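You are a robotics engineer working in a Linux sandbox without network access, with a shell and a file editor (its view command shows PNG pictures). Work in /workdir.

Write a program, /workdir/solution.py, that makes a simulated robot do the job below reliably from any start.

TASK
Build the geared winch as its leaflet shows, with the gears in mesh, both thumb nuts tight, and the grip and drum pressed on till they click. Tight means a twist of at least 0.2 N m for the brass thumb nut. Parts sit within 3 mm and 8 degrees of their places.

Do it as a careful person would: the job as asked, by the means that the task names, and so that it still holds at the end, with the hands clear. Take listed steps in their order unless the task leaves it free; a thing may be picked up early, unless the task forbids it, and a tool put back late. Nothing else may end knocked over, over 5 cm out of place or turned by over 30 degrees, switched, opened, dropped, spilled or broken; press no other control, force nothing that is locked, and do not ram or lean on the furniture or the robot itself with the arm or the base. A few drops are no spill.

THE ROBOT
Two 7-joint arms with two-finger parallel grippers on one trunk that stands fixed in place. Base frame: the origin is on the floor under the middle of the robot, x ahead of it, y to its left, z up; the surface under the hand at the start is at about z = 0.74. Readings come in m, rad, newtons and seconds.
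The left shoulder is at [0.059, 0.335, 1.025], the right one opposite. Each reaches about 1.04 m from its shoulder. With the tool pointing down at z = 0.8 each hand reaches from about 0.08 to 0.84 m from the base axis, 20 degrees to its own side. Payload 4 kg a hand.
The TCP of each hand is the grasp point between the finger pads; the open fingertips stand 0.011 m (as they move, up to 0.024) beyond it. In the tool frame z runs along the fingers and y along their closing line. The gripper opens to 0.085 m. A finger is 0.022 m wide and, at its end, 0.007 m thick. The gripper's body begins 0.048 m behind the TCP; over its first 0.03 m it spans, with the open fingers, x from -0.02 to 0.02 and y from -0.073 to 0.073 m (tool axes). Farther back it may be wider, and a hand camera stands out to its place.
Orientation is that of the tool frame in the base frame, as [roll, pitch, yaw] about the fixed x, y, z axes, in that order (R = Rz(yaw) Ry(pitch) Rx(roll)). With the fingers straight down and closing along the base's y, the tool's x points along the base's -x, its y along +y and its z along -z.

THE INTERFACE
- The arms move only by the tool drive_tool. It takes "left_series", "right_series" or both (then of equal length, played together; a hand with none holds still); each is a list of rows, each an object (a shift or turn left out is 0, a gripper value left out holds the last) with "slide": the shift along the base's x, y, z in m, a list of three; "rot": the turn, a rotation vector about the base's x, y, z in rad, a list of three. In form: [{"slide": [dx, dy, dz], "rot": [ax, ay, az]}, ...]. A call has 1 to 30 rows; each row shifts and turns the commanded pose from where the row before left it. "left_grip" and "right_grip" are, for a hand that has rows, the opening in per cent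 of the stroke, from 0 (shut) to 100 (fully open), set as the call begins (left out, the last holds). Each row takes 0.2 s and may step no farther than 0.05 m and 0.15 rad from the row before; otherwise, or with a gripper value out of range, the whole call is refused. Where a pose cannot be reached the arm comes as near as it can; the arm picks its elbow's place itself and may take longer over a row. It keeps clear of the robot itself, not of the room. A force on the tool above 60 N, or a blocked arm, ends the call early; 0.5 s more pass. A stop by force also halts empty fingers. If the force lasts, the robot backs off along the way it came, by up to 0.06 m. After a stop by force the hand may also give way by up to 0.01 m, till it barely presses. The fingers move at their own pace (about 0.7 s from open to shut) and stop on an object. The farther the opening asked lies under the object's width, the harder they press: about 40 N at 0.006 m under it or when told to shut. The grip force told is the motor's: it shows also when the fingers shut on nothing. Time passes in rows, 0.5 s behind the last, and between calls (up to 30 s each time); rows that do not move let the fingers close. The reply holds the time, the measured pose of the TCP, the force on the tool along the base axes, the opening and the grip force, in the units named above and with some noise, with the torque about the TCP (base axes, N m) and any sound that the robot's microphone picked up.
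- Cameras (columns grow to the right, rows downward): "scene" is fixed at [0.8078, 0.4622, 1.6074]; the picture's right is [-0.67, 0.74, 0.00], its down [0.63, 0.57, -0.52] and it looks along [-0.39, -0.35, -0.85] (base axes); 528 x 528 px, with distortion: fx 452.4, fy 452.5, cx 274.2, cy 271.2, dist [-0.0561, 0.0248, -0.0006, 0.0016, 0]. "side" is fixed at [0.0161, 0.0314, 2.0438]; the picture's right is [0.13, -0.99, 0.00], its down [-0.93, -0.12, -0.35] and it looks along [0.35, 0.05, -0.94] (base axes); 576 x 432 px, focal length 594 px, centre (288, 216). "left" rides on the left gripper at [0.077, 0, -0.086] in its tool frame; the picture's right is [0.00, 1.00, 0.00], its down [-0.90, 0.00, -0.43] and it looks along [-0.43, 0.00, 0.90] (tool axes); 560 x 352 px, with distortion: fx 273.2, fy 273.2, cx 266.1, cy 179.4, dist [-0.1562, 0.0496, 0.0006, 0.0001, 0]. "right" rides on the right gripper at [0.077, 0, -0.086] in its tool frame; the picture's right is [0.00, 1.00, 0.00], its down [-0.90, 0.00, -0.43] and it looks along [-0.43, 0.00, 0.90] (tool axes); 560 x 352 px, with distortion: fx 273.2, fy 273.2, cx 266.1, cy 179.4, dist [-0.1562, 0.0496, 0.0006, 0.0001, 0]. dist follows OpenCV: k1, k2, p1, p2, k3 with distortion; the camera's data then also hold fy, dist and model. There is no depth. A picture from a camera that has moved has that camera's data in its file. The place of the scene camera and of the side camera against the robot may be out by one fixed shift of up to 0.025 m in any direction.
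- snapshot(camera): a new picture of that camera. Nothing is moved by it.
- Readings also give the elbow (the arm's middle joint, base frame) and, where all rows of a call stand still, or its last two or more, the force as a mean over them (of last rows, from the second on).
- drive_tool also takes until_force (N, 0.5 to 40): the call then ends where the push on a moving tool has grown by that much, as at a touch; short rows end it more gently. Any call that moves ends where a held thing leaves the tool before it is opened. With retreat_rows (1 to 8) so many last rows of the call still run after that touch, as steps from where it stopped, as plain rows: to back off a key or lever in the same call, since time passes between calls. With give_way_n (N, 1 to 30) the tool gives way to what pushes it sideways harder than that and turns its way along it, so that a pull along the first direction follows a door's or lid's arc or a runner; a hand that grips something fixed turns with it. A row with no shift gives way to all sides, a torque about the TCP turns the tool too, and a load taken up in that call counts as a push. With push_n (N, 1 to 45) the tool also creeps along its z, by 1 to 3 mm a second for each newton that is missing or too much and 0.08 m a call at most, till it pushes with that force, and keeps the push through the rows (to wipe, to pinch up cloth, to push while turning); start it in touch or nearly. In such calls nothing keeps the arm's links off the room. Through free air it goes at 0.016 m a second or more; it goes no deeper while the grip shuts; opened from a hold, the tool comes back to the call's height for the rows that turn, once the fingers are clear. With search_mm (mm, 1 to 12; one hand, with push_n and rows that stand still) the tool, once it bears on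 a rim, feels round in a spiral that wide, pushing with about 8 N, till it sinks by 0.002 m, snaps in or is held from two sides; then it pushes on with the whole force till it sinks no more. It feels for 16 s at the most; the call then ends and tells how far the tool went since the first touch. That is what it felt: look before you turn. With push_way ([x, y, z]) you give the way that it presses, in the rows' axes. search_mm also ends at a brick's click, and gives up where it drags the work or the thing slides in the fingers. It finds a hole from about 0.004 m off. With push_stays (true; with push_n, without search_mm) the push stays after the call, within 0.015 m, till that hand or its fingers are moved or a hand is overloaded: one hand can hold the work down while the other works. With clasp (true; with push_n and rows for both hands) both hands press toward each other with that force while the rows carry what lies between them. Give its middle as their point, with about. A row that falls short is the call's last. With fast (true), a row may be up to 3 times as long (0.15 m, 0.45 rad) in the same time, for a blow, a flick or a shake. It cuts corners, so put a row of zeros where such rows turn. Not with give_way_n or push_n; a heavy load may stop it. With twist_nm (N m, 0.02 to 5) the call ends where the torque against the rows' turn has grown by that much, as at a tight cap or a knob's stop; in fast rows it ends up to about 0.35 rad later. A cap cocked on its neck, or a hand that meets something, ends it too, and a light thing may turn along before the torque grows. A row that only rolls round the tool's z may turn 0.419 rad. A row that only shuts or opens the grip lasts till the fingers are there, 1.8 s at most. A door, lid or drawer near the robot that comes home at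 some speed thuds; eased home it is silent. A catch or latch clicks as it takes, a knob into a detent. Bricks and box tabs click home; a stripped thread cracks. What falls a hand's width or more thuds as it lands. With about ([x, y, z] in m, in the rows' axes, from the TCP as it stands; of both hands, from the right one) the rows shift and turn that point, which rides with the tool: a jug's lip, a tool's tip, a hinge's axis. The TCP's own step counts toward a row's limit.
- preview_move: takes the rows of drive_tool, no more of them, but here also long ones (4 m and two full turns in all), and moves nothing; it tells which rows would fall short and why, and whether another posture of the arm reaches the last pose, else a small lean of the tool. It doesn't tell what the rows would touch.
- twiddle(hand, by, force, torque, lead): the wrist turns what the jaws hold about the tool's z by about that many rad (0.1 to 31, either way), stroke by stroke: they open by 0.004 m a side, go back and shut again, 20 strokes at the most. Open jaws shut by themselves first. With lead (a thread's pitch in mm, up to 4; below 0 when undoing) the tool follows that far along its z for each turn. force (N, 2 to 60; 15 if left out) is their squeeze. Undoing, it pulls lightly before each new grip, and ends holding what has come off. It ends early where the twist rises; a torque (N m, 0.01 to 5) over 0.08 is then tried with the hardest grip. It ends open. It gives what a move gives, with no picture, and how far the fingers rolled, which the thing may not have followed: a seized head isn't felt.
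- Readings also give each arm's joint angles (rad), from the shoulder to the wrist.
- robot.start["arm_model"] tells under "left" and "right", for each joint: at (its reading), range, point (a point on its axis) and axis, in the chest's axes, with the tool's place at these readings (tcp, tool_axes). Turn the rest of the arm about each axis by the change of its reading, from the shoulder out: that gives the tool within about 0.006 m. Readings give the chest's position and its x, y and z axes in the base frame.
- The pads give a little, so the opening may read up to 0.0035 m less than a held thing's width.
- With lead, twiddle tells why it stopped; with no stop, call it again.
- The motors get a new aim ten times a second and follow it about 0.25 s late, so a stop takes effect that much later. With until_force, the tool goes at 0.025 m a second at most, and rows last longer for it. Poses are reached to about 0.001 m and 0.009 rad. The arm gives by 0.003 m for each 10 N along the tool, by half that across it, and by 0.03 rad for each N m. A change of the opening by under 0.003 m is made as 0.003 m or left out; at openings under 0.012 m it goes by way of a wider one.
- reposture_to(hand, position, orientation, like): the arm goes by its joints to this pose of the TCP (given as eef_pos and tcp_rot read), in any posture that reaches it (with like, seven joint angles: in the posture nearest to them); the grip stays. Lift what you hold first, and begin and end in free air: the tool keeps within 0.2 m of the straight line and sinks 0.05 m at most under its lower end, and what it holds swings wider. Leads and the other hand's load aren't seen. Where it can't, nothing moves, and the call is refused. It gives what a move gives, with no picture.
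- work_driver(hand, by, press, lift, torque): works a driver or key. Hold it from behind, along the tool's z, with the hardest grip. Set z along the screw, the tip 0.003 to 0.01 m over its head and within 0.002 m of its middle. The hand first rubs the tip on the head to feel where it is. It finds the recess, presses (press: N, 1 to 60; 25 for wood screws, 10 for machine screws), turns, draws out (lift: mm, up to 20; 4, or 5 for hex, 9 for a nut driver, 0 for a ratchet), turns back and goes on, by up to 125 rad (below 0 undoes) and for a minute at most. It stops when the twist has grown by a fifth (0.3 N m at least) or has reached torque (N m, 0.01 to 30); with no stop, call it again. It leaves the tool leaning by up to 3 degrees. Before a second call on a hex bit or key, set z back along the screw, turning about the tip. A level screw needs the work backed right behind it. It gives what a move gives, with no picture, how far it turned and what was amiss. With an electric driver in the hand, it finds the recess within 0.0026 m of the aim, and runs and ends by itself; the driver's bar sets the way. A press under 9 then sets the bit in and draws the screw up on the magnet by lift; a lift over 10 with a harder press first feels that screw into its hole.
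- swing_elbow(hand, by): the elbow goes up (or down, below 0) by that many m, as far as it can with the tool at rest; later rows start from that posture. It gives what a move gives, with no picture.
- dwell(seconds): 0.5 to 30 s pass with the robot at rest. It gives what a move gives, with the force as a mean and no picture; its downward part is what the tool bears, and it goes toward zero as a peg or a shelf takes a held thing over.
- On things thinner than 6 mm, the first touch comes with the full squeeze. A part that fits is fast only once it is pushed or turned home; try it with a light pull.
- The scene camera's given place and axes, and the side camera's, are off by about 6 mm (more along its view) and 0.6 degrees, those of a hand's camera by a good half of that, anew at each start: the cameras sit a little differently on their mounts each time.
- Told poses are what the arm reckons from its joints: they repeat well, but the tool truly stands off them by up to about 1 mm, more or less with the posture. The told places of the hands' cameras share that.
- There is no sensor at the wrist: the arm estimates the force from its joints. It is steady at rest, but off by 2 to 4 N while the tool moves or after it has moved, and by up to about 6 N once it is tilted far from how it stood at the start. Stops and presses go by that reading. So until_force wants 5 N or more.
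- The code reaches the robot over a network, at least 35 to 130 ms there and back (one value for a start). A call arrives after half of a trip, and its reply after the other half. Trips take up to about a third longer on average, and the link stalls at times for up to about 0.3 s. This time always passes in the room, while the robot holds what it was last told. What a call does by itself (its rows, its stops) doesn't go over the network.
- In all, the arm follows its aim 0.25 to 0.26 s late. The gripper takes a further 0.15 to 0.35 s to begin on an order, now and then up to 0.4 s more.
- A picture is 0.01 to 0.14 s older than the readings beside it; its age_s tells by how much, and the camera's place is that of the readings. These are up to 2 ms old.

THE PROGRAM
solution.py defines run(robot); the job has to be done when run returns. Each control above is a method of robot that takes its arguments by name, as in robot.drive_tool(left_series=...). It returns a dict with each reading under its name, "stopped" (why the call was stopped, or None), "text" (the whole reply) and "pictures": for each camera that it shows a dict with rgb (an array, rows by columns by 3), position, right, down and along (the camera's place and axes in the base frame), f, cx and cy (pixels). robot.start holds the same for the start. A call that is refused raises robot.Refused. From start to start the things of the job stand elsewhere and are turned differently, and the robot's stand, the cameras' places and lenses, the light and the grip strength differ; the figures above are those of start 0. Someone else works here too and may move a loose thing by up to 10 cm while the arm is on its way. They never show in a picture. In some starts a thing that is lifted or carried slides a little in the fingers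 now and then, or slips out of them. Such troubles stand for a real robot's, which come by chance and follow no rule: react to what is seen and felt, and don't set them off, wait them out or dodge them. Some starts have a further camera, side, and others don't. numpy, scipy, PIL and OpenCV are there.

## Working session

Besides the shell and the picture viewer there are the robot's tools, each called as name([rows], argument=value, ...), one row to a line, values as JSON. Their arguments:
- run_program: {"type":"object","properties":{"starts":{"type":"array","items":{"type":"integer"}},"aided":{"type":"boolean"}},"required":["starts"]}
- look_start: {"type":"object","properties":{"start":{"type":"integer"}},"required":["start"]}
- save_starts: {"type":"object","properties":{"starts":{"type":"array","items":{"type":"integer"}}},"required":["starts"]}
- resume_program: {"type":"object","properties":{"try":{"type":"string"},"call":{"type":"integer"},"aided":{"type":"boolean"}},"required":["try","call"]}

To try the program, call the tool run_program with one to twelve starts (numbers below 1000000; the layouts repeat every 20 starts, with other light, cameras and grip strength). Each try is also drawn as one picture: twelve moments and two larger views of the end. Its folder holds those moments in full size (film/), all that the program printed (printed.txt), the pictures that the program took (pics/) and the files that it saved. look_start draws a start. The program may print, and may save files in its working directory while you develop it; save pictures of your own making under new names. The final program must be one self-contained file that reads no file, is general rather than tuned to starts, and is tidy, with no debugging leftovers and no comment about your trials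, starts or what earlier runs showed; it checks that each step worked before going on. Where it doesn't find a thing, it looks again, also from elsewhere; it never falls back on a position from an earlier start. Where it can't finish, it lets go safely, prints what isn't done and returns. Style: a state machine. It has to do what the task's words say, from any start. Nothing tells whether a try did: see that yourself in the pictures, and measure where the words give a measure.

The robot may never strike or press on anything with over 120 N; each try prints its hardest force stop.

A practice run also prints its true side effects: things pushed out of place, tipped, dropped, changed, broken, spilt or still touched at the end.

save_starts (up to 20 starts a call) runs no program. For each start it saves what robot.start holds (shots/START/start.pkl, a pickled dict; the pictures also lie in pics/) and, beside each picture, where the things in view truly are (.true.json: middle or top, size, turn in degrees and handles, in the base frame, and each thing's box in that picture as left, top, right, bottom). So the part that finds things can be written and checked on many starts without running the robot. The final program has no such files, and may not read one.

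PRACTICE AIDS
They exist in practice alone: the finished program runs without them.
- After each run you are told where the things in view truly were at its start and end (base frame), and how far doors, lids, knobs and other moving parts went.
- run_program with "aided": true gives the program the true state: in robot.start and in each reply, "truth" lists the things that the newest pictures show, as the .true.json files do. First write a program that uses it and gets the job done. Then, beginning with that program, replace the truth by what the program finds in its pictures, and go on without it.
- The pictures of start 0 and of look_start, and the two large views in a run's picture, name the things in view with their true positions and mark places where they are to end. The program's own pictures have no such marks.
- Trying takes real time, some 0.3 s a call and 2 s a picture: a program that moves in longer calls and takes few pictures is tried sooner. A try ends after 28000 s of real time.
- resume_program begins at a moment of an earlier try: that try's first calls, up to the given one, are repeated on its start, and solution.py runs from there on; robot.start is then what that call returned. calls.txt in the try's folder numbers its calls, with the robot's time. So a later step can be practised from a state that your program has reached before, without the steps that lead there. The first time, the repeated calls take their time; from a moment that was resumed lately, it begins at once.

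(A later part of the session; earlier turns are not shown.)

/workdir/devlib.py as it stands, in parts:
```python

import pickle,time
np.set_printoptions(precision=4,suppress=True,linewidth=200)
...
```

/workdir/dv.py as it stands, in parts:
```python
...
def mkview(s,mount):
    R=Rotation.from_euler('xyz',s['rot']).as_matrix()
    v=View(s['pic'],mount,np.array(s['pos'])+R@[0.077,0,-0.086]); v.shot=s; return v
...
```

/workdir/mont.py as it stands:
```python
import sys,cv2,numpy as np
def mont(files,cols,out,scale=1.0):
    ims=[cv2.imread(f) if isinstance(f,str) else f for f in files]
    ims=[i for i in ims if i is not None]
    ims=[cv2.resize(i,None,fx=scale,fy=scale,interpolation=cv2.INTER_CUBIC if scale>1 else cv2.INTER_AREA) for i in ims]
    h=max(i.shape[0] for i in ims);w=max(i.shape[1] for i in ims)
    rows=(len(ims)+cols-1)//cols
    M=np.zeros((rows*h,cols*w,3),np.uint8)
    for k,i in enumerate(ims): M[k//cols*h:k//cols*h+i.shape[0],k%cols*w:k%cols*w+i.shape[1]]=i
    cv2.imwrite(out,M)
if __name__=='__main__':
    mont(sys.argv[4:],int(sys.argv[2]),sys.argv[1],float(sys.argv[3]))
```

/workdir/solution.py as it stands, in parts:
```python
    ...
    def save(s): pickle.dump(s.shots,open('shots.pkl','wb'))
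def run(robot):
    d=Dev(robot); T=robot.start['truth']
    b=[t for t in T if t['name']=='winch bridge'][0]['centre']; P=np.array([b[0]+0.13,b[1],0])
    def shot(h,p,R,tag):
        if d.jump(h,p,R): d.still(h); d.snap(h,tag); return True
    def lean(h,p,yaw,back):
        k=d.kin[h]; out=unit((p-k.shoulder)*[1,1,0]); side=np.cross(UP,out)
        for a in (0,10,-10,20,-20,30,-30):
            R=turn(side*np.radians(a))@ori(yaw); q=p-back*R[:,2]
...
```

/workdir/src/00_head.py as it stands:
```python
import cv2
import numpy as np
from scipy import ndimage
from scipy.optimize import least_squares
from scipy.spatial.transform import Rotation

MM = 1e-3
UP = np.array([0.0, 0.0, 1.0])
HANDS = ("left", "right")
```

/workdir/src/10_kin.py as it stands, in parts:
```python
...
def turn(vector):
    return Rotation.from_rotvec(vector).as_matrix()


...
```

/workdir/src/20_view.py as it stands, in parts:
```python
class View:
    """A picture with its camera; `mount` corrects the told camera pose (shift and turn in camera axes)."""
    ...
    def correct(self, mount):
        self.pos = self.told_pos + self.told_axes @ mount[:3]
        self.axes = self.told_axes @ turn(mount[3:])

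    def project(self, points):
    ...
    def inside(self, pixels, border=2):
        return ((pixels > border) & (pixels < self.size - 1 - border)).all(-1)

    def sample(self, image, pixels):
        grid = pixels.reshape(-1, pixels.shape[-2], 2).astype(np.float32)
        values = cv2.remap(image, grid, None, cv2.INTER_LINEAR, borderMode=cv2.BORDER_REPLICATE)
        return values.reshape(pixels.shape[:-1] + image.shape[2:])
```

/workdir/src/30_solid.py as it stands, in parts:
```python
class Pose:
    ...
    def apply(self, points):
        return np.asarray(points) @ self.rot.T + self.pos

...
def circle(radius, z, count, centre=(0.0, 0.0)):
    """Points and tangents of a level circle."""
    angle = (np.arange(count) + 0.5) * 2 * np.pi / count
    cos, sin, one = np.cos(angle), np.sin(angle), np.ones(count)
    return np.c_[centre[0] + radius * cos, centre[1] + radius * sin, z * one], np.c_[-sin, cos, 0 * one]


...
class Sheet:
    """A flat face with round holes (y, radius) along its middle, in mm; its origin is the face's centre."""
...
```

View /workdir/v/a.png

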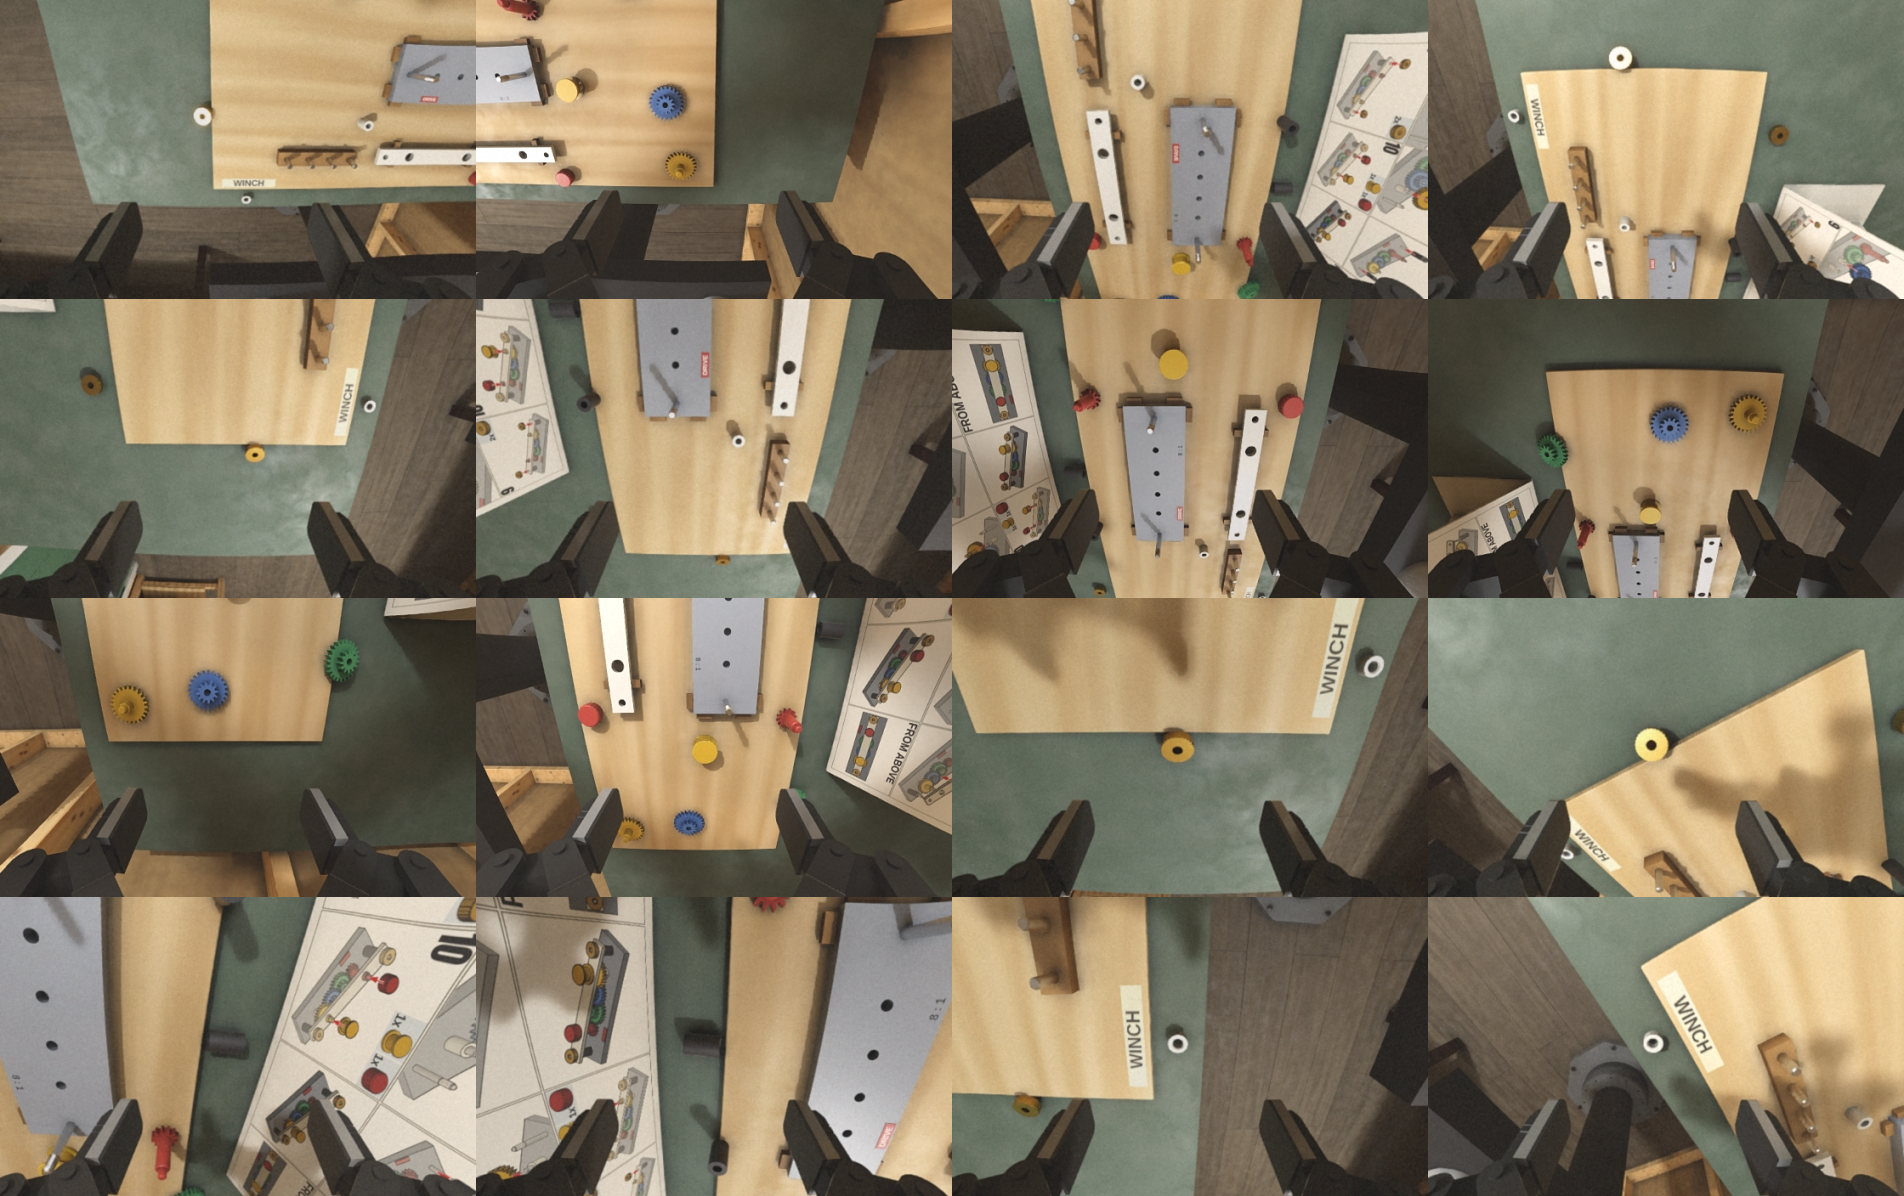

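```bash
cd /workdir; python3 - <<'E'
s=open('devlib.py').read()
s=s.replace("import pickle,time","import pickle,time,builtins\n_log=open('log.txt','w')\ndef print(*a,**k): builtins.print(*a,**k,file=_log,flush=True)")
open('devlib.py','w').write(s)
t=open('solution.py').read(); run=t[t.index('def run(robot):'):]
open('exp_data.py','w').write(run)
E
cat src/00_head.py src/10_kin.py devlib.py exp_data.py > solution.py
```

```text
(no output)
```

run_program(starts=[26,27,28,29,30,31,32,35,36,37,22], aided=true)

```text
start 26: the program ran to its end; ended at 261 s after 142 calls; force stops 0; side effects: none; picture: runs/006_start26/film.png
truly, at the start (base frame, m): steel axle middle [0.46, 0.331, 0.768], turned -90.0 degrees; steel axle middle [0.46, 0.297, 0.768], turned -90.0 degrees; steel axle middle [0.46, 0.263, 0.768], turned -90.0 degrees; steel axle middle [0.46, 0.229, 0.768], turned -90.0 degrees; short spacer middle [0.592, 0.297, 0.753], turned 51.0 degrees; tall spacer middle [0.426, 0.055, 0.758], turned -41.0 degrees; red drive pinion middle [0.644, -0.258, 0.774], turned 57.0 degrees; green double gear middle [0.679, -0.132, 0.757], turned 87.0 degrees; blue double gear middle [0.585, -0.137, 0.757], turned -36.0 degrees; yellow output gear middle [0.487, -0.27, 0.765], turned -46.0 degrees; bridge pillar middle [0.644, 0.456, 0.754], turned 36.0 degrees; bridge pillar middle [0.665, 0.283, 0.763], turned -70.0 degrees; winch bridge middle [0.465, 0.065, 0.761], turned -90.0 degrees; brass thumb nut middle [0.594, 0.363, 0.755], turned 77.0 degrees; brass thumb nut middle [0.7, 0.205, 0.755], turned 77.0 degrees; red drive grip middle [0.389, -0.161, 0.755], turned 60.0 degrees
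truly, at the end (base frame, m): steel axle middle [0.46, 0.331, 0.768], turned -90.0 degrees; steel axle middle [0.46, 0.297, 0.768], turned -90.0 degrees; steel axle middle [0.46, 0.263, 0.768], turned -90.0 degrees; steel axle middle [0.46, 0.229, 0.768], turned -90.0 degrees; short spacer middle [0.592, 0.297, 0.753], turned 51.0 degrees; tall spacer middle [0.426, 0.055, 0.758], turned -41.0 degrees; red drive pinion middle [0.644, -0.258, 0.774], turned 57.0 degrees; green double gear middle [0.679, -0.132, 0.757], turned 87.0 degrees; blue double gear middle [0.585, -0.137, 0.757], turned -36.0 degrees; yellow output gear middle [0.487, -0.27, 0.765], turned -46.0 degrees; bridge pillar middle [0.644, 0.456, 0.754], turned 36.0 degrees; bridge pillar middle [0.665, 0.283, 0.763], turned -70.0 degrees; winch bridge middle [0.465, 0.065, 0.761], turned -90.0 degrees; brass thumb nut middle [0.594, 0.363, 0.755], turned 77.0 degrees; brass thumb nut middle [0.7, 0.205, 0.755], turned 77.0 degrees; red drive grip middle [0.389, -0.161, 0.755], turned 60.0 degrees

start 27: the program ran to its end; ended at 265 s after 142 calls; force stops 0; side effects: none; picture: runs/006_start27/film.png
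truly, at the start (base frame, m): steel axle middle [0.36, 0.231, 0.768], turned -90.0 degrees; steel axle middle [0.36, 0.197, 0.768], turned -90.0 degrees; steel axle middle [0.36, 0.163, 0.768], turned -90.0 degrees; steel axle middle [0.36, 0.129, 0.768], turned -90.0 degrees; short spacer middle [0.405, 0.134, 0.753], turned 29.0 degrees; tall spacer middle [0.407, 0.362, 0.748], turned -180.0 degrees; red drive pinion middle [0.518, -0.338, 0.774], turned 122.0 degrees; green double gear middle [0.59, -0.299, 0.757], turned -56.0 degrees; blue double gear middle [0.377, -0.215, 0.757], turned 81.0 degrees; yellow output gear middle [0.289, -0.27, 0.764], turned 158.0 degrees; bridge pillar middle [0.588, 0.325, 0.763], turned -165.0 degrees; bridge pillar middle [0.6, 0.275, 0.763], turned -80.0 degrees; winch bridge middle [0.365, -0.035, 0.761], turned -90.0 degrees; brass thumb nut middle [0.478, 0.111, 0.755], turned -109.0 degrees; brass thumb nut middle [0.595, 0.204, 0.755], turned -174.0 degrees; red drive grip middle [0.303, -0.09, 0.757], turned -102.0 degrees
truly, at the end (base frame, m): steel axle middle [0.36, 0.231, 0.768], turned -90.0 degrees; steel axle middle [0.36, 0.197, 0.768], turned -90.0 degrees; steel axle middle [0.36, 0.163, 0.768], turned -90.0 degrees; steel axle middle [0.36, 0.129, 0.768], turned -90.0 degrees; short spacer middle [0.405, 0.134, 0.753], turned 29.0 degrees; tall spacer middle [0.407, 0.362, 0.748], turned -180.0 degrees; red drive pinion middle [0.518, -0.338, 0.774], turned 122.0 degrees; green double gear middle [0.59, -0.299, 0.757], turned -56.0 degrees; blue double gear middle [0.377, -0.215, 0.757], turned 81.0 degrees; yellow output gear middle [0.289, -0.27, 0.764], turned 158.0 degrees; bridge pillar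 middle [0.588, 0.325, 0.763], turned -165.0 degrees; bridge pillar middle [0.6, 0.275, 0.763], turned -80.0 degrees; winch bridge middle [0.365, -0.035, 0.761], turned -90.0 degrees; brass thumb nut middle [0.478, 0.111, 0.755], turned -109.0 degrees; brass thumb nut middle [0.595, 0.204, 0.755], turned -174.0 degrees; red drive grip middle [0.303, -0.09, 0.757], turned -102.0 degrees

start 28: the program ran to its end; ended at 268 s after 142 calls; force stops 0; side effects: none; picture: runs/006_start28/film.png
truly, at the start (base frame, m): steel axle middle [0.46, 0.281, 0.768], turned -90.0 degrees; steel axle middle [0.46, 0.247, 0.768], turned -90.0 degrees; steel axle middle [0.46, 0.213, 0.768], turned -90.0 degrees; steel axle middle [0.46, 0.179, 0.768], turned -90.0 degrees; short spacer middle [0.412, 0.251, 0.753], turned -54.0 degrees; tall spacer middle [0.387, 0.064, 0.749], turned -96.0 degrees; red drive pinion middle [0.689, -0.091, 0.774], turned 144.0 degrees; green double gear middle [0.708, -0.302, 0.757], turned -51.0 degrees; blue double gear middle [0.379, -0.136, 0.754], turned 118.0 degrees; yellow output gear middle [0.571, -0.264, 0.765], turned -95.0 degrees; bridge pillar middle [0.704, 0.084, 0.763], turned 77.0 degrees; bridge pillar middle [0.676, 0.183, 0.763], turned 14.0 degrees; winch bridge middle [0.465, 0.015, 0.761], turned -90.0 degrees; brass thumb nut middle [0.576, 0.217, 0.755], turned -63.0 degrees; brass thumb nut middle [0.682, 0.408, 0.746], turned 6.0 degrees; red drive grip middle [0.498, -0.265, 0.757], turned -19.0 degrees
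truly, at the end (base frame, m): steel axle middle [0.46, 0.281, 0.768], turned -90.0 degrees; steel axle middle [0.46, 0.247, 0.768], turned -90.0 degrees; steel axle middle [0.46, 0.213, 0.768], turned -90.0 degrees; steel axle middle [0.46, 0.179, 0.768], turned -90.0 degrees; short spacer middle [0.412, 0.251, 0.753], turned -54.0 degrees; tall spacer middle [0.387, 0.064, 0.749], turned -96.0 degrees; red drive pinion middle [0.689, -0.091, 0.774], turned 144.0 degrees; green double gear middle [0.708, -0.302, 0.757], turned -51.0 degrees; blue double gear middle [0.379, -0.136, 0.754], turned 118.0 degrees; yellow output gear middle [0.571, -0.264, 0.765], turned -95.0 degrees; bridge pillar middle [0.704, 0.084, 0.763], turned 77.0 degrees; bridge pillar middle [0.676, 0.183, 0.763], turned 14.0 degrees; winch bridge middle [0.465, 0.015, 0.761], turned -90.0 degrees; brass thumb nut middle [0.576, 0.217, 0.755], turned -63.0 degrees; brass thumb nut middle [0.682, 0.408, 0.746], turned 6.0 degrees; red drive grip middle [0.498, -0.265, 0.757], turned -19.0 degrees

start 29: the program ran to its end; ended at 267 s after 142 calls; force stops 0; side effects: none; picture: runs/006_start29/film.png
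truly, at the start (base frame, m): steel axle middle [0.36, 0.181, 0.768], turned -90.0 degrees; steel axle middle [0.36, 0.147, 0.768], turned -90.0 degrees; steel axle middle [0.36, 0.113, 0.768], turned -90.0 degrees; steel axle middle [0.36, 0.079, 0.768], turned -90.0 degrees; short spacer middle [0.305, 0.236, 0.753], turned 33.0 degrees; tall spacer middle [0.503, 0.254, 0.758], turned 11.0 degrees; red drive pinion middle [0.573, -0.123, 0.774], turned 36.0 degrees; green double gear middle [0.518, -0.37, 0.757], turned -48.0 degrees; blue double gear middle [0.333, -0.38, 0.757], turned -35.0 degrees; yellow output gear middle [0.288, -0.118, 0.764], turned 32.0 degrees; bridge pillar middle [0.574, 0.093, 0.763], turned -131.0 degrees; bridge pillar middle [0.527, 0.312, 0.749], turned 1.0 degrees; winch bridge middle [0.365, -0.085, 0.761], turned -90.0 degrees; brass thumb nut middle [0.285, 0.162, 0.749], turned -24.0 degrees; brass thumb nut middle [0.525, 0.138, 0.755], turned -121.0 degrees; red drive grip middle [0.417, 0.009, 0.757], turned -107.0 degrees
truly, at the end (base frame, m): steel axle middle [0.36, 0.181, 0.768], turned -90.0 degrees; steel axle middle [0.36, 0.147, 0.768], turned -90.0 degrees; steel axle middle [0.36, 0.113, 0.768], turned -90.0 degrees; steel axle middle [0.36, 0.079, 0.768], turned -90.0 degrees; short spacer middle [0.305, 0.236, 0.753], turned 33.0 degrees; tall spacer middle [0.503, 0.254, 0.758], turned 11.0 degrees; red drive pinion middle [0.573, -0.123, 0.774], turned 36.0 degrees; green double gear middle [0.518, -0.37, 0.757], turned -48.0 degrees; blue double gear middle [0.333, -0.38, 0.757], turned -35.0 degrees; yellow output gear middle [0.288, -0.118, 0.764], turned 32.0 degrees; bridge pillar middle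 [0.574, 0.093, 0.763], turned -131.0 degrees; bridge pillar middle [0.527, 0.312, 0.749], turned 1.0 degrees; winch bridge middle [0.365, -0.085, 0.761], turned -90.0 degrees; brass thumb nut middle [0.285, 0.162, 0.749], turned -24.0 degrees; brass thumb nut middle [0.525, 0.138, 0.755], turned -121.0 degrees; red drive grip middle [0.417, 0.009, 0.757], turned -107.0 degrees

start 30: the program ran to its end; ended at 264 s after 142 calls; force stops 0; side effects: none; picture: runs/006_start30/film.png
truly, at the start (base frame, m): steel axle middle [0.41, 0.181, 0.768], turned -90.0 degrees; steel axle middle [0.41, 0.147, 0.768], turned -90.0 degrees; steel axle middle [0.41, 0.113, 0.768], turned -90.0 degrees; steel axle middle [0.41, 0.079, 0.768], turned -90.0 degrees; short spacer middle [0.367, 0.022, 0.753], turned -21.0 degrees; tall spacer middle [0.539, 0.261, 0.758], turned 67.0 degrees; red drive pinion middle [0.633, -0.164, 0.774], turned -60.0 degrees; green double gear middle [0.592, -0.439, 0.757], turned 163.0 degrees; blue double gear middle [0.377, -0.279, 0.757], turned -109.0 degrees; yellow output gear middle [0.472, -0.299, 0.765], turned -46.0 degrees; bridge pillar middle [0.674, 0.18, 0.749], turned 82.0 degrees; bridge pillar middle [0.619, 0.309, 0.754], turned -47.0 degrees; winch bridge middle [0.415, -0.085, 0.761], turned -90.0 degrees; brass thumb nut middle [0.472, 0.263, 0.755], turned 167.0 degrees; brass thumb nut middle [0.652, 0.257, 0.755], turned 28.0 degrees; red drive grip middle [0.527, -0.418, 0.757], turned -110.0 degrees
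truly, at the end (base frame, m): steel axle middle [0.41, 0.181, 0.768], turned -90.0 degrees; steel axle middle [0.41, 0.147, 0.768], turned -90.0 degrees; steel axle middle [0.41, 0.113, 0.768], turned -90.0 degrees; steel axle middle [0.41, 0.079, 0.768], turned -90.0 degrees; short spacer middle [0.367, 0.022, 0.753], turned -21.0 degrees; tall spacer middle [0.539, 0.261, 0.758], turned 67.0 degrees; red drive pinion middle [0.633, -0.164, 0.774], turned -60.0 degrees; green double gear middle [0.592, -0.439, 0.757], turned 163.0 degrees; blue double gear middle [0.377, -0.279, 0.757], turned -109.0 degrees; yellow output gear middle [0.471, -0.394, 0.765], turned -46.0 degrees; bridge pillar middle [0.674, 0.18, 0.749], turned 82.0 degrees; bridge pillar middle [0.619, 0.309, 0.754], turned -47.0 degrees; winch bridge middle [0.415, -0.085, 0.761], turned -90.0 degrees; brass thumb nut middle [0.472, 0.263, 0.755], turned 167.0 degrees; brass thumb nut middle [0.652, 0.257, 0.755], turned 28.0 degrees; red drive grip middle [0.527, -0.418, 0.757], turned -110.0 degrees

start 31: the program ran to its end; ended at 274 s after 142 calls; force stops 0; side effects: none; picture: runs/006_start31/film.png
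truly, at the start (base frame, m): steel axle middle [0.31, 0.181, 0.768], turned -90.0 degrees; steel axle middle [0.31, 0.147, 0.768], turned -90.0 degrees; steel axle middle [0.31, 0.113, 0.768], turned -90.0 degrees; steel axle middle [0.31, 0.079, 0.768], turned -90.0 degrees; short spacer middle [0.411, 0.219, 0.753], turned -158.0 degrees; tall spacer middle [0.343, 0.101, 0.758], turned -14.0 degrees; red drive pinion middle [0.516, -0.223, 0.774], turned 94.0 degrees; green double gear middle [0.61, -0.368, 0.748], turned -10.0 degrees; blue double gear middle [0.381, -0.266, 0.757], turned 25.0 degrees; yellow output gear middle [0.226, -0.08, 0.761], turned -47.0 degrees; bridge pillar middle [0.5, 0.136, 0.763], turned -153.0 degrees; bridge pillar middle [0.532, 0.065, 0.763], turned -151.0 degrees; winch bridge middle [0.315, -0.085, 0.761], turned -90.0 degrees; brass thumb nut middle [0.397, 0.308, 0.752], turned -179.0 degrees; brass thumb nut middle [0.516, 0.192, 0.755], turned 149.0 degrees; red drive grip middle [0.454, -0.32, 0.757], turned 121.0 degrees
truly, at the end (base frame, m): steel axle middle [0.31, 0.181, 0.768], turned -90.0 degrees; steel axle middle [0.31, 0.147, 0.768], turned -90.0 degrees; steel axle middle [0.31, 0.113, 0.768], turned -90.0 degrees; steel axle middle [0.31, 0.079, 0.768], turned -90.0 degrees; short spacer middle [0.411, 0.219, 0.753], turned -158.0 degrees; tall spacer middle [0.343, 0.101, 0.758], turned -14.0 degrees; red drive pinion middle [0.516, -0.223, 0.774], turned 94.0 degrees; green double gear middle [0.61, -0.368, 0.748], turned -10.0 degrees; blue double gear middle [0.381, -0.266, 0.757], turned 25.0 degrees; yellow output gear middle [0.226, -0.08, 0.761], turned -47.0 degrees; bridge pillar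 middle [0.5, 0.136, 0.763], turned -153.0 degrees; bridge pillar middle [0.532, 0.065, 0.763], turned -151.0 degrees; winch bridge middle [0.315, -0.085, 0.761], turned -90.0 degrees; brass thumb nut middle [0.397, 0.308, 0.752], turned -179.0 degrees; brass thumb nut middle [0.516, 0.192, 0.755], turned 149.0 degrees; red drive grip middle [0.454, -0.32, 0.757], turned 121.0 degrees

start 32: the program ran to its end; ended at 274 s after 142 calls; force stops 0; side effects: none; picture: runs/006_start32/film.png
truly, at the start (base frame, m): steel axle middle [0.46, 0.181, 0.768], turned -90.0 degrees; steel axle middle [0.46, 0.147, 0.768], turned -90.0 degrees; steel axle middle [0.46, 0.113, 0.768], turned -90.0 degrees; steel axle middle [0.46, 0.079, 0.768], turned -90.0 degrees; short spacer middle [0.503, 0.31, 0.748], turned 180.0 degrees; tall spacer middle [0.403, 0.247, 0.758], turned 131.0 degrees; red drive pinion middle [0.673, -0.199, 0.774], turned 82.0 degrees; green double gear middle [0.722, -0.375, 0.754], turned -115.0 degrees; blue double gear middle [0.387, -0.288, 0.755], turned -95.0 degrees; yellow output gear middle [0.379, -0.387, 0.761], turned -125.0 degrees; bridge pillar middle [0.679, 0.127, 0.763], turned 74.0 degrees; bridge pillar middle [0.667, -0.069, 0.763], turned -31.0 degrees; winch bridge middle [0.465, -0.085, 0.761], turned -90.0 degrees; brass thumb nut middle [0.398, 0.075, 0.755], turned -135.0 degrees; brass thumb nut middle [0.7, 0.177, 0.755], turned -147.0 degrees; red drive grip middle [0.41, -0.019, 0.757], turned 19.0 degrees
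truly, at the end (base frame, m): steel axle middle [0.46, 0.181, 0.768], turned -90.0 degrees; steel axle middle [0.46, 0.147, 0.768], turned -90.0 degrees; steel axle middle [0.46, 0.113, 0.768], turned -90.0 degrees; steel axle middle [0.46, 0.079, 0.768], turned -90.0 degrees; short spacer middle [0.503, 0.31, 0.748], turned 180.0 degrees; tall spacer middle [0.403, 0.247, 0.758], turned 131.0 degrees; red drive pinion middle [0.673, -0.199, 0.774], turned 82.0 degrees; green double gear middle [0.722, -0.375, 0.754], turned -115.0 degrees; blue double gear middle [0.387, -0.288, 0.755], turned -95.0 degrees; yellow output gear middle [0.379, -0.387, 0.761], turned -125.0 degrees; bridge pillar middle [0.679, 0.127, 0.763], turned 74.0 degrees; bridge pillar middle [0.667, -0.069, 0.763], turned -31.0 degrees; winch bridge middle [0.465, -0.085, 0.761], turned -90.0 degrees; brass thumb nut middle [0.398, 0.075, 0.755], turned -135.0 degrees; brass thumb nut middle [0.7, 0.177, 0.755], turned -147.0 degrees; red drive grip middle [0.41, -0.019, 0.757], turned 19.0 degrees

start 35: the program ran to its end; ended at 271 s after 142 calls; force stops 0; side effects: none; picture: runs/006_start35/film.png
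truly, at the start (base frame, m): steel axle middle [0.41, 0.281, 0.768], turned -90.0 degrees; steel axle middle [0.41, 0.247, 0.768], turned -90.0 degrees; steel axle middle [0.41, 0.213, 0.768], turned -90.0 degrees; steel axle middle [0.41, 0.179, 0.768], turned -90.0 degrees; short spacer middle [0.362, 0.243, 0.753], turned 115.0 degrees; tall spacer middle [0.445, 0.241, 0.758], turned -170.0 degrees; red drive pinion middle [0.622, 0.127, 0.774], turned -2.0 degrees; green double gear middle [0.639, -0.108, 0.757], turned -109.0 degrees; blue double gear middle [0.336, 0.083, 0.755], turned 83.0 degrees; yellow output gear middle [0.418, -0.311, 0.765], turned 107.0 degrees; bridge pillar middle [0.652, 0.376, 0.763], turned 0.0 degrees; bridge pillar middle [0.638, 0.277, 0.763], turned 176.0 degrees; winch bridge middle [0.415, 0.015, 0.761], turned -90.0 degrees; brass thumb nut middle [0.531, 0.403, 0.751], turned 25.0 degrees; brass thumb nut middle [0.706, 0.298, 0.746], turned 118.0 degrees; red drive grip middle [0.428, -0.195, 0.757], turned -117.0 degrees
truly, at the end (base frame, m): steel axle middle [0.41, 0.281, 0.768], turned -90.0 degrees; steel axle middle [0.41, 0.247, 0.768], turned -90.0 degrees; steel axle middle [0.41, 0.213, 0.768], turned -90.0 degrees; steel axle middle [0.41, 0.179, 0.768], turned -90.0 degrees; short spacer middle [0.362, 0.243, 0.753], turned 115.0 degrees; tall spacer middle [0.445, 0.241, 0.758], turned -170.0 degrees; red drive pinion middle [0.622, 0.127, 0.774], turned -2.0 degrees; green double gear middle [0.639, -0.108, 0.757], turned -109.0 degrees; blue double gear middle [0.336, 0.083, 0.755], turned 83.0 degrees; yellow output gear middle [0.418, -0.311, 0.765], turned 107.0 degrees; bridge pillar middle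 [0.652, 0.376, 0.763], turned 0.0 degrees; bridge pillar middle [0.638, 0.277, 0.763], turned 176.0 degrees; winch bridge middle [0.415, 0.015, 0.761], turned -90.0 degrees; brass thumb nut middle [0.531, 0.403, 0.751], turned 25.0 degrees; brass thumb nut middle [0.706, 0.298, 0.746], turned 118.0 degrees; red drive grip middle [0.428, -0.195, 0.757], turned -117.0 degrees

start 36: the program ran to its end; ended at 269 s after 142 calls; force stops 0; side effects: none; picture: runs/006_start36/film.png
truly, at the start (base frame, m): steel axle middle [0.31, 0.281, 0.768], turned -90.0 degrees; steel axle middle [0.31, 0.247, 0.768], turned -90.0 degrees; steel axle middle [0.31, 0.213, 0.768], turned -90.0 degrees; steel axle middle [0.31, 0.179, 0.768], turned -90.0 degrees; short spacer middle [0.231, 0.291, 0.748], turned 94.0 degrees; tall spacer middle [0.364, 0.049, 0.758], turned 153.0 degrees; red drive pinion middle [0.493, -0.299, 0.774], turned 8.0 degrees; green double gear middle [0.576, -0.296, 0.753], turned 28.0 degrees; blue double gear middle [0.247, 0.006, 0.757], turned 152.0 degrees; yellow output gear middle [0.411, -0.3, 0.765], turned 93.0 degrees; bridge pillar middle [0.532, 0.241, 0.763], turned -55.0 degrees; bridge pillar middle [0.55, 0.147, 0.763], turned 116.0 degrees; winch bridge middle [0.315, 0.015, 0.761], turned -90.0 degrees; brass thumb nut middle [0.238, 0.161, 0.751], turned 140.0 degrees; brass thumb nut middle [0.497, 0.173, 0.755], turned -51.0 degrees; red drive grip middle [0.355, -0.173, 0.757], turned 59.0 degrees
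truly, at the end (base frame, m): steel axle middle [0.31, 0.281, 0.768], turned -90.0 degrees; steel axle middle [0.31, 0.247, 0.768], turned -90.0 degrees; steel axle middle [0.31, 0.213, 0.768], turned -90.0 degrees; steel axle middle [0.31, 0.179, 0.768], turned -90.0 degrees; short spacer middle [0.231, 0.291, 0.748], turned 94.0 degrees; tall spacer middle [0.364, 0.049, 0.758], turned 153.0 degrees; red drive pinion middle [0.493, -0.299, 0.774], turned 8.0 degrees; green double gear middle [0.576, -0.296, 0.753], turned 28.0 degrees; blue double gear middle [0.247, 0.006, 0.757], turned 152.0 degrees; yellow output gear middle [0.411, -0.3, 0.765], turned 93.0 degrees; bridge pillar middle [0.532, 0.241, 0.763], turned -55.0 degrees; bridge pillar middle [0.55, 0.147, 0.763], turned 116.0 degrees; winch bridge middle [0.315, 0.015, 0.761], turned -90.0 degrees; brass thumb nut middle [0.238, 0.161, 0.751], turned 140.0 degrees; brass thumb nut middle [0.497, 0.173, 0.755], turned -51.0 degrees; red drive grip middle [0.355, -0.173, 0.757], turned 59.0 degrees

start 37: the program ran to its end; ended at 261 s after 142 calls; force stops 0; side effects: none; picture: runs/006_start37/film.png
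truly, at the start (base frame, m): steel axle middle [0.36, 0.381, 0.768], turned -90.0 degrees; steel axle middle [0.36, 0.347, 0.768], turned -90.0 degrees; steel axle middle [0.36, 0.313, 0.768], turned -90.0 degrees; steel axle middle [0.36, 0.279, 0.768], turned -90.0 degrees; short spacer middle [0.4, 0.357, 0.753], turned 163.0 degrees; tall spacer middle [0.324, 0.347, 0.758], turned 155.0 degrees; red drive pinion middle [0.518, -0.219, 0.774], turned 126.0 degrees; green double gear middle [0.518, -0.064, 0.757], turned 97.0 degrees; blue double gear middle [0.426, -0.177, 0.757], turned -140.0 degrees; yellow output gear middle [0.331, -0.208, 0.765], turned -74.0 degrees; bridge pillar middle [0.531, 0.41, 0.763], turned 15.0 degrees; bridge pillar middle [0.57, 0.3, 0.763], turned -65.0 degrees; winch bridge middle [0.365, 0.115, 0.761], turned -90.0 degrees; brass thumb nut middle [0.481, 0.358, 0.755], turned 31.0 degrees; brass thumb nut middle [0.58, 0.431, 0.755], turned -164.0 degrees; red drive grip middle [0.286, 0.063, 0.754], turned -92.0 degrees
truly, at the end (base frame, m): steel axle middle [0.36, 0.381, 0.768], turned -90.0 degrees; steel axle middle [0.36, 0.347, 0.768], turned -90.0 degrees; steel axle middle [0.36, 0.313, 0.768], turned -90.0 degrees; steel axle middle [0.36, 0.279, 0.768], turned -90.0 degrees; short spacer middle [0.4, 0.357, 0.753], turned 163.0 degrees; tall spacer middle [0.324, 0.347, 0.758], turned 155.0 degrees; red drive pinion middle [0.518, -0.219, 0.774], turned 126.0 degrees; green double gear middle [0.518, -0.064, 0.757], turned 97.0 degrees; blue double gear middle [0.426, -0.177, 0.757], turned -140.0 degrees; yellow output gear middle [0.331, -0.208, 0.765], turned -74.0 degrees; bridge pillar middle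 [0.531, 0.41, 0.763], turned 15.0 degrees; bridge pillar middle [0.57, 0.3, 0.763], turned -65.0 degrees; winch bridge middle [0.365, 0.115, 0.761], turned -90.0 degrees; brass thumb nut middle [0.481, 0.358, 0.755], turned 31.0 degrees; brass thumb nut middle [0.58, 0.431, 0.755], turned -164.0 degrees; red drive grip middle [0.286, 0.063, 0.754], turned -92.0 degrees

start 22: the program ran to its end; ended at 258 s after 142 calls; force stops 0; side effects: none; picture: runs/006_start22/film.png
truly, at the start (base frame, m): steel axle middle [0.51, 0.231, 0.768], turned -90.0 degrees; steel axle middle [0.51, 0.197, 0.768], turned -90.0 degrees; steel axle middle [0.51, 0.163, 0.768], turned -90.0 degrees; steel axle middle [0.51, 0.129, 0.768], turned -90.0 degrees; short spacer middle [0.431, 0.207, 0.744], turned -162.0 degrees; tall spacer middle [0.466, 0.032, 0.758], turned -11.0 degrees; red drive pinion middle [0.751, -0.216, 0.774], turned 41.0 degrees; green double gear middle [0.745, -0.331, 0.757], turned 2.0 degrees; blue double gear middle [0.542, -0.22, 0.757], turned -116.0 degrees; yellow output gear middle [0.43, -0.131, 0.762], turned 168.0 degrees; bridge pillar middle [0.721, 0.235, 0.763], turned -179.0 degrees; bridge pillar middle [0.723, 0.32, 0.763], turned -144.0 degrees; winch bridge middle [0.515, -0.035, 0.761], turned -90.0 degrees; brass thumb nut middle [0.613, 0.145, 0.755], turned -171.0 degrees; brass thumb nut middle [0.68, 0.151, 0.755], turned -22.0 degrees; red drive grip middle [0.488, -0.358, 0.757], turned 1.0 degrees
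truly, at the end (base frame, m): steel axle middle [0.51, 0.231, 0.768], turned -90.0 degrees; steel axle middle [0.51, 0.197, 0.768], turned -90.0 degrees; steel axle middle [0.51, 0.163, 0.768], turned -90.0 degrees; steel axle middle [0.51, 0.129, 0.768], turned -90.0 degrees; short spacer middle [0.431, 0.207, 0.744], turned -162.0 degrees; tall spacer middle [0.466, 0.032, 0.758], turned -11.0 degrees; red drive pinion middle [0.751, -0.216, 0.774], turned 41.0 degrees; green double gear middle [0.745, -0.331, 0.757], turned 2.0 degrees; blue double gear middle [0.542, -0.22, 0.757], turned -116.0 degrees; yellow output gear middle [0.43, -0.131, 0.762], turned 168.0 degrees; bridge pillar middle [0.721, 0.235, 0.763], turned -179.0 degrees; bridge pillar middle [0.723, 0.32, 0.763], turned -144.0 degrees; winch bridge middle [0.515, -0.035, 0.761], turned -90.0 degrees; brass thumb nut middle [0.613, 0.145, 0.755], turned -171.0 degrees; brass thumb nut middle [0.68, 0.151, 0.755], turned -22.0 degrees; red drive grip middle [0.488, -0.358, 0.757], turned 1.0 degrees
```

```bash
cd /workdir; ls runs; grep -v '^still' runs/*/log.txt | grep -v ' None \[' | cut -c1-250 | head -20
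```

```text
002_start0
003_start0
004_start0
005_start24
006_start22
006_start26
006_start27
006_start28
006_start29
006_start30
006_start31
006_start32
006_start35
006_start36
006_start37
```

```bash
cd /workdir
cat > src/40_kit.py <<'E'


TABLE_Z = 0.74
BOARD_Z = TABLE_Z + 9 * MM
PLATE_Z = BOARD_Z + 14 * MM
AXLE_Y = (54.9, 18.3, -18.3, -54.9)
STUD_Y = (100.0, -100.0)
PLATE = Sheet(80, 232, [(y, 4.1) for y in AXLE_Y])
PLATE_HOLE = Sheet(0, 0, [(0, 4.1)], outline=False)
DRIVE_LABEL = np.array([-33.5, 55.0, 0]) * MM
BRIDGE = Sheet(28, 226, [(100, 4.55), (54.9, 7.6), (-54.9, 7.6), (-100, 4.55)])
BRIDGE_THICKNESS = 7 * MM
BOARD = Sheet(310, 760)
BOARD_ON_PLATE = Pose([-45 * MM, 0, BOARD_Z - PLATE_Z])
BRIDGE_ON_PLATE = Pose([-130 * MM, 0, 2 * MM])
RACK_ON_PLATE = [Pose(np.array([-135, y, -14]) * MM) for y in (164, 198, 232, 266)]
E
cat > src/42_plate.py <<'E'


def level_grid(pose, half_x, half_y, step):
    """A grid of room points on the pose's xy plane."""
    xs, ys = np.arange(-half_x, half_x + step / 2, step), np.arange(-half_y, half_y + step / 2, step)
    return pose.apply(np.stack([*np.meshgrid(xs, ys, indexing="ij"), np.zeros((len(xs), len(ys)))], -1))


def hole_likeness(view, grid):
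    """On a grid of 1 mm: how much darker an 8 mm spot is than all that lies round it."""
    pixels = view.project(grid)
    grey = view.sample(view.smooth.mean(2), pixels) + 10
    ring = np.zeros((17, 17), np.uint8)
    cv2.circle(ring, (8, 8), 8, 1)
    spot = cv2.GaussianBlur(grey, (0, 0), 1.8)
    return (1 - spot / cv2.erode(cv2.GaussianBlur(grey, (0, 0), 1.0), ring)) * view.inside(pixels, 8)


def find_plate(view):
    """The base plate's pose from its row of four holes and its DRIVE label, or None."""
    grid = level_grid(Pose([0.55, 0, PLATE_Z]), 0.35, 0.45, MM)
    likeness = hole_likeness(view, grid)
    peaks = (likeness > 0.2) & (likeness == ndimage.maximum_filter(likeness, 9))
    spots = grid[peaks]
    span, best = (AXLE_Y[0] - AXLE_Y[-1]) * MM, (None, 0.25)
    for first, last in np.argwhere(abs(np.linalg.norm(spots[:, None] - spots, axis=-1) - span) < 5 * MM):
        row = np.linspace(spots[first], spots[last], 4)
        if np.linalg.norm(row[:, None] - spots, axis=-1).min(1).max() > 2.5 * MM:
            continue
        along = row[0] - row[-1]
        pose = Pose(row.mean(0), turn(UP * np.arctan2(-along[0], along[1])))
        labels = pose.apply([DRIVE_LABEL, -DRIVE_LABEL])
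        colours = [view.sample(view.smooth, view.project(level_grid(Pose(p, pose.rot), 3 * MM, 12 * MM, MM)))
                   .mean((0, 1)) + 1 for p in labels]
        if colours[0][0] / colours[0][1] > 1.15 * colours[1][0] / colours[1][1]:
            pose, match = fit(PLATE, [view], pose, [5 * MM, 5 * MM, 10 * MM, 0.01, 0.01, 0.03], (4, 3, 3, 2, 1.5))
            best = max(best, (pose, match), key=lambda pair: pair[1])
    return best[0]


def plate_hole_pixels(view, plate):
    """{hole's index: pixel of its centre} for the plate's holes that show clearly."""
    grid = level_grid(plate, 30 * MM, 85 * MM, MM)
    likeness = np.clip(hole_likeness(view, grid), 0, 0.4)
    votes = sum(likeness[15:46, 70 + round(y):101 + round(y)] for y in AXLE_Y)
    shift = (np.array([*np.unravel_index(votes.argmax(), votes.shape), 15]) - 15) * MM
    found = {}
    for index, hole in enumerate(plate.apply(PLATE.holes + shift)):
        pose, match = fit(PLATE_HOLE, [view], Pose(hole), [3 * MM, 3 * MM, 1e-6, 1e-6, 1e-6, 1e-6], (4, 3, 2, 2, 2))
        if match > 0.5 and view.inside(view.project(pose.pos), 12):
            found[index] = view.project(pose.pos)
    return found


def calibrate(views, plate):
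    """The camera's mount and the plate's pose that explain all views, with the typical miss in pixels."""
    seen = [(view, plate_hole_pixels(view, plate)) for view in views]
    seen = [(view, holes) for view, holes in seen if len(holes) >= 3]
    if len(seen) < 5:
        return np.zeros(6), plate, np.inf

    def plate_at(x):
        return Pose([*(plate.pos[:2] + x[6:8] * MM), PLATE_Z + x[8] * MM], turn(UP * x[9] * MM) @ plate.rot)

    def misses(x):
        holes = plate_at(x).apply(PLATE.holes)
        for view in views:
            view.correct(x[:6] * MM)
        pixel = [view.project(holes[list(found)]) - list(found.values()) for view, found in seen]
        return np.r_[np.concatenate(pixel).ravel(), x[:3] * 0.05, x[3:6] * 0.04, x[8] * 0.5]

    best = least_squares(misses, np.zeros(10))
    best = least_squares(misses, best.x, loss="soft_l1", f_scale=0.3)
    return best.x[:6] * MM, plate_at(best.x), np.sqrt(np.mean(misses(best.x)[:-7] ** 2))
E
cat > t_cal.py <<'E'
exec(open('/workdir/dv.py').read())
import time
TT=pickle.load(open('truth.pkl','rb'))
if len(sys.argv)>1:
  for s in range(20):
    d=pickle.load(open(f'shots/{s}/start.pkl','rb')); b=np.array([t for t in TT[s] if t['name']=='winch bridge'][0]['centre'])+[0.13,0,0.002]
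    out=[]
    for c in ('left','right'):
        t=time.time(); p=find_plate(View(d['pictures'][c])); out.append(None if p is None else (((p.pos-b)*1e3).round(0).tolist(),round(float(p.heading),3)))
    print(s,out,round(time.time()-t,1))
CAL={}
for f in sorted(glob.glob('runs/00[56]*/shots.pkl')):
    s=int(f.split('start')[1].split('/')[0]); S=pickle.load(open(f,'rb'))
    b=np.array([t for t in TT[s%20] if t['name']=='winch bridge'][0]['centre'])+[0.13,0,0.002]
    for h in HANDS:
        V=[mkview(q,np.zeros(6)) for q in S if q['tag']=='plate' and q['hand']==h]
        p=find_plate(V[0]); m,p,e=calibrate(V,Pose(p.pos*[1,1,0]+UP*PLATE_Z,turn(UP*p.heading)))
        CAL[s,h]=(m,p.pos,p.heading)
        sv=[mkview(q,m) for q in S if q['tag']=='survey' and q['hand']==h]
        bo,mt=fit(BOARD,sv,p@BOARD_ON_PLATE,[3*MM,3*MM,1e-5,1e-5,1e-5,0.01])
        print(s,h[0],len(V),(m*1e3).round(1),((p.pos-b)*1e3).round(2),round(p.heading*1e3,1),round(e,2),'board',((bo.pos-(p@BOARD_ON_PLATE).pos)*1e3).round(1)[:2],round(bo.heading*1e3,1),round(mt,2))
pickle.dump(CAL,open('cal.pkl','wb'))
E
python3 t_cal.py 1
```

```text
0 [([3.0, -2.0, -4.0], 0.003), ([4.0, 1.0, -2.0], -0.006)] 0.1
1 [([-0.0, -4.0, -5.0], 0.0), None] 0.1
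2 [None, ([-6.0, 4.0, 2.0], 0.001)] 0.1
3 [([-6.0, 0.0, 8.0], -0.003), ([-6.0, 1.0, -2.0], 0.006)] 0.1
4 [None, ([-5.0, -3.0, -1.0], 0.009)] 0.1
5 [([-1.0, 1.0, 6.0], 0.008), ([-3.0, -0.0, -1.0], -0.0)] 0.1
6 [([-2.0, -1.0, 1.0], -0.006), ([-1.0, -4.0, 0.0], 0.002)] 0.1
7 [([-1.0, -3.0, 4.0], 0.005), ([3.0, 2.0, -1.0], 0.002)] 0.1
8 [([-2.0, -4.0, 2.0], 0.002), ([-7.0, -4.0, -4.0], 0.001)] 0.1
9 [([-1.0, -0.0, 0.0], 0.002), ([5.0, -2.0, -8.0], -0.005)] 0.1
10 [([-0.0, -2.0, 1.0], 0.001), ([3.0, -1.0, -7.0], -0.002)] 0.1
11 [([2.0, -2.0, 0.0], 0.001), ([3.0, 3.0, 3.0], -0.003)] 0.1
12 [([-6.0, -3.0, 4.0], -0.0), ([-2.0, -3.0, -4.0], 0.005)] 0.1
13 [([1.0, 2.0, 1.0], 0.0), ([-2.0, -4.0, -7.0], 0.004)] 0.1
14 [([3.0, -5.0, 0.0], -0.002), ([3.0, -1.0, 5.0], 0.007)] 0.1
15 [([0.0, 0.0, 4.0], 0.002), ([4.0, 0.0, -2.0], -0.005)] 0.1
16 [([1.0, 0.0, 4.0], -0.0), ([-2.0, -3.0, -3.0], 0.006)] 0.1
17 [([-5.0, 0.0, -0.0], 0.007), ([-3.0, 1.0, -0.0], -0.001)] 0.1
18 [([1.0, -1.0, -5.0], 0.004), ([-6.0, 0.0, 4.0], 0.006)] 0.1
19 [([-2.0, 0.0, 2.0], 0.003), ([-5.0, -3.0, 4.0], 0.009)] 0.1
24 l 7 [ 0.9 -4.5  7.4 -3.5 -0.4 -1.1] [ 0.13  0.24 -0.14] -1.3 0.1 board [-0.6  0.1] -1.7 0.68
24 r 7 [ 2.3  0.6 -2.6  2.8 -3.9  1.3] [-0.21  0.04 -0.03] -3.5 0.1 board [0.  0.9] -0.2 0.56
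22 l 7 [-5.4 -1.4 -7.9  2.5  2.1  6. ] [-0.24  0.73  0.03] -0.7 0.13 board [-0.3  0.1] -0.6 0.55
22 r 7 [ 1.2 -0.3 -2.  -2.6  4.7 -3.1] [-0.25  0.72 -0.48] 3.0 0.14 board [0.2 0.4] 2.8 0.62
26 l 7 [ 0.  -0.4  0.2  2.7 -7.6 10.3] [ 0.06 -0.62 -0.18] -3.6 0.17 board [-0.3  0.9] -2.9 0.51
26 r 7 [ 0.7 -3.4  0.  -1.8  2.6  1.2] [-0.05  0.47  0.05] -1.5 0.2 board [0.4 0.6] -1.6 0.61
27 l 7 [ 4.  -4.2  1.3 -1.4 -1.7 -0.8] [0.2  0.28 0.04] -0.6 0.11 board [-0.6 -0.2] -0.8 0.61
27 r 7 [-0.1  0.9  5.2 -0.8  0.3  3.2] [-0.48  0.67 -0.64] -1.2 0.2 board [0.  0.8] 0.2 0.56
28 l 7 [ 0.  -0.4 -2.8 -6.1 -0.1 -7.1] [-0.14 -0.42  0.17] 4.5 0.13 board [ 1.1 -0.5] 3.2 0.59
28 r 7 [ 0.3  0.3 -3.5 -0.1  2.4 -2.9] [-0.33 -0.31  0.25] 7.0 0.08 board [-0.6  0.3] 6.0 0.53
29 l 7 [ 2.3 -2.5  0.6  1.9 -5.7  0.6] [-1.   -0.25 -0.77] -0.1 0.12 board [-0.3  0.1] 0.9 0.61
29 r 7 [-1.7  0.5  7.1 -1.6  5.1 -0. ] [-0.46  0.19 -0.11] 1.1 0.13 board [-1.   0.7] 2.7 0.63
30 l 7 [-2.8 -0.5  1.7  2.6  5.7 -3.9] [ 0.62  0.43 -0.02] 0.8 0.11 board [ 0.4 -0.2] 0.2 0.63
30 r 7 [ 3.5 -0.9  6.8 -5.8  4.  -0.3] [-0.31  0.12 -0.08] 3.9 0.17 board [-0.4  0.5] 3.0 0.63
31 l 7 [-2.1  3.7  1.6 -1.5  0.8 -1.8] [0.14 0.19 0.13] 2.3 0.09 board [ 0.3 -0.9] 1.9 0.6
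31 r 7 [-1.5 -2.7  1.2  2.8  7.2  4.1] [ 0.41  0.09 -0.18] -0.4 0.14 board [ 0.3 -0. ] 1.1 0.66
32 l 7 [-0.  -2.  -4.9  0.1 -1.8  1.9] [-0.02  0.53  0.12] -0.6 0.13 board [-0.1 -0.1] -0.3 0.58
32 r 7 [ 0.9  1.6  2.2  2.8  6.  -9.4] [ 0.18  0.3  -0.15] 2.3 0.17 board [-0.8  0.4] 1.8 0.55
35 l 7 [ 0.   1.1  6.  -2.1  1.6 -0.7] [-0.73  0.03  0.69] 1.1 0.14 board [-0.4 -1.3] -0.6 0.58
35 r 7 [-3.1  0.7 -2.9 -6.4  0.8  2.4] [0.29 0.07 0.28] -0.8 0.12 board [0.5 0.2] -1.4 0.63
36 l 7 [-2.7 -0.9 -2.1 -1.2 -0.1 -2.5] [ 0.64  0.26 -1.04] 1.3 0.17 board [0.1 0.2] 2.4 0.59
36 r 7 [-2.7  0.7  0.5 -5.2 -2.9 -4.8] [0.02 0.23 1.48] 9.7 0.32 board [-0.6 -0.5] 7.8 0.42
37 l 7 [ 3.6  1.3 -2.7 -3.   0.9  2. ] [ 0.63 -0.14 -0.32] -0.4 0.25 board [-0.2  0.2] 1.0 0.6
37 r 7 [-1.1 -2.6  4.1  1.   1.2  1.5] [ 0.32  0.19 -0.17] 1.7 0.19 board [-0.  0.] 1.2 0.67
```

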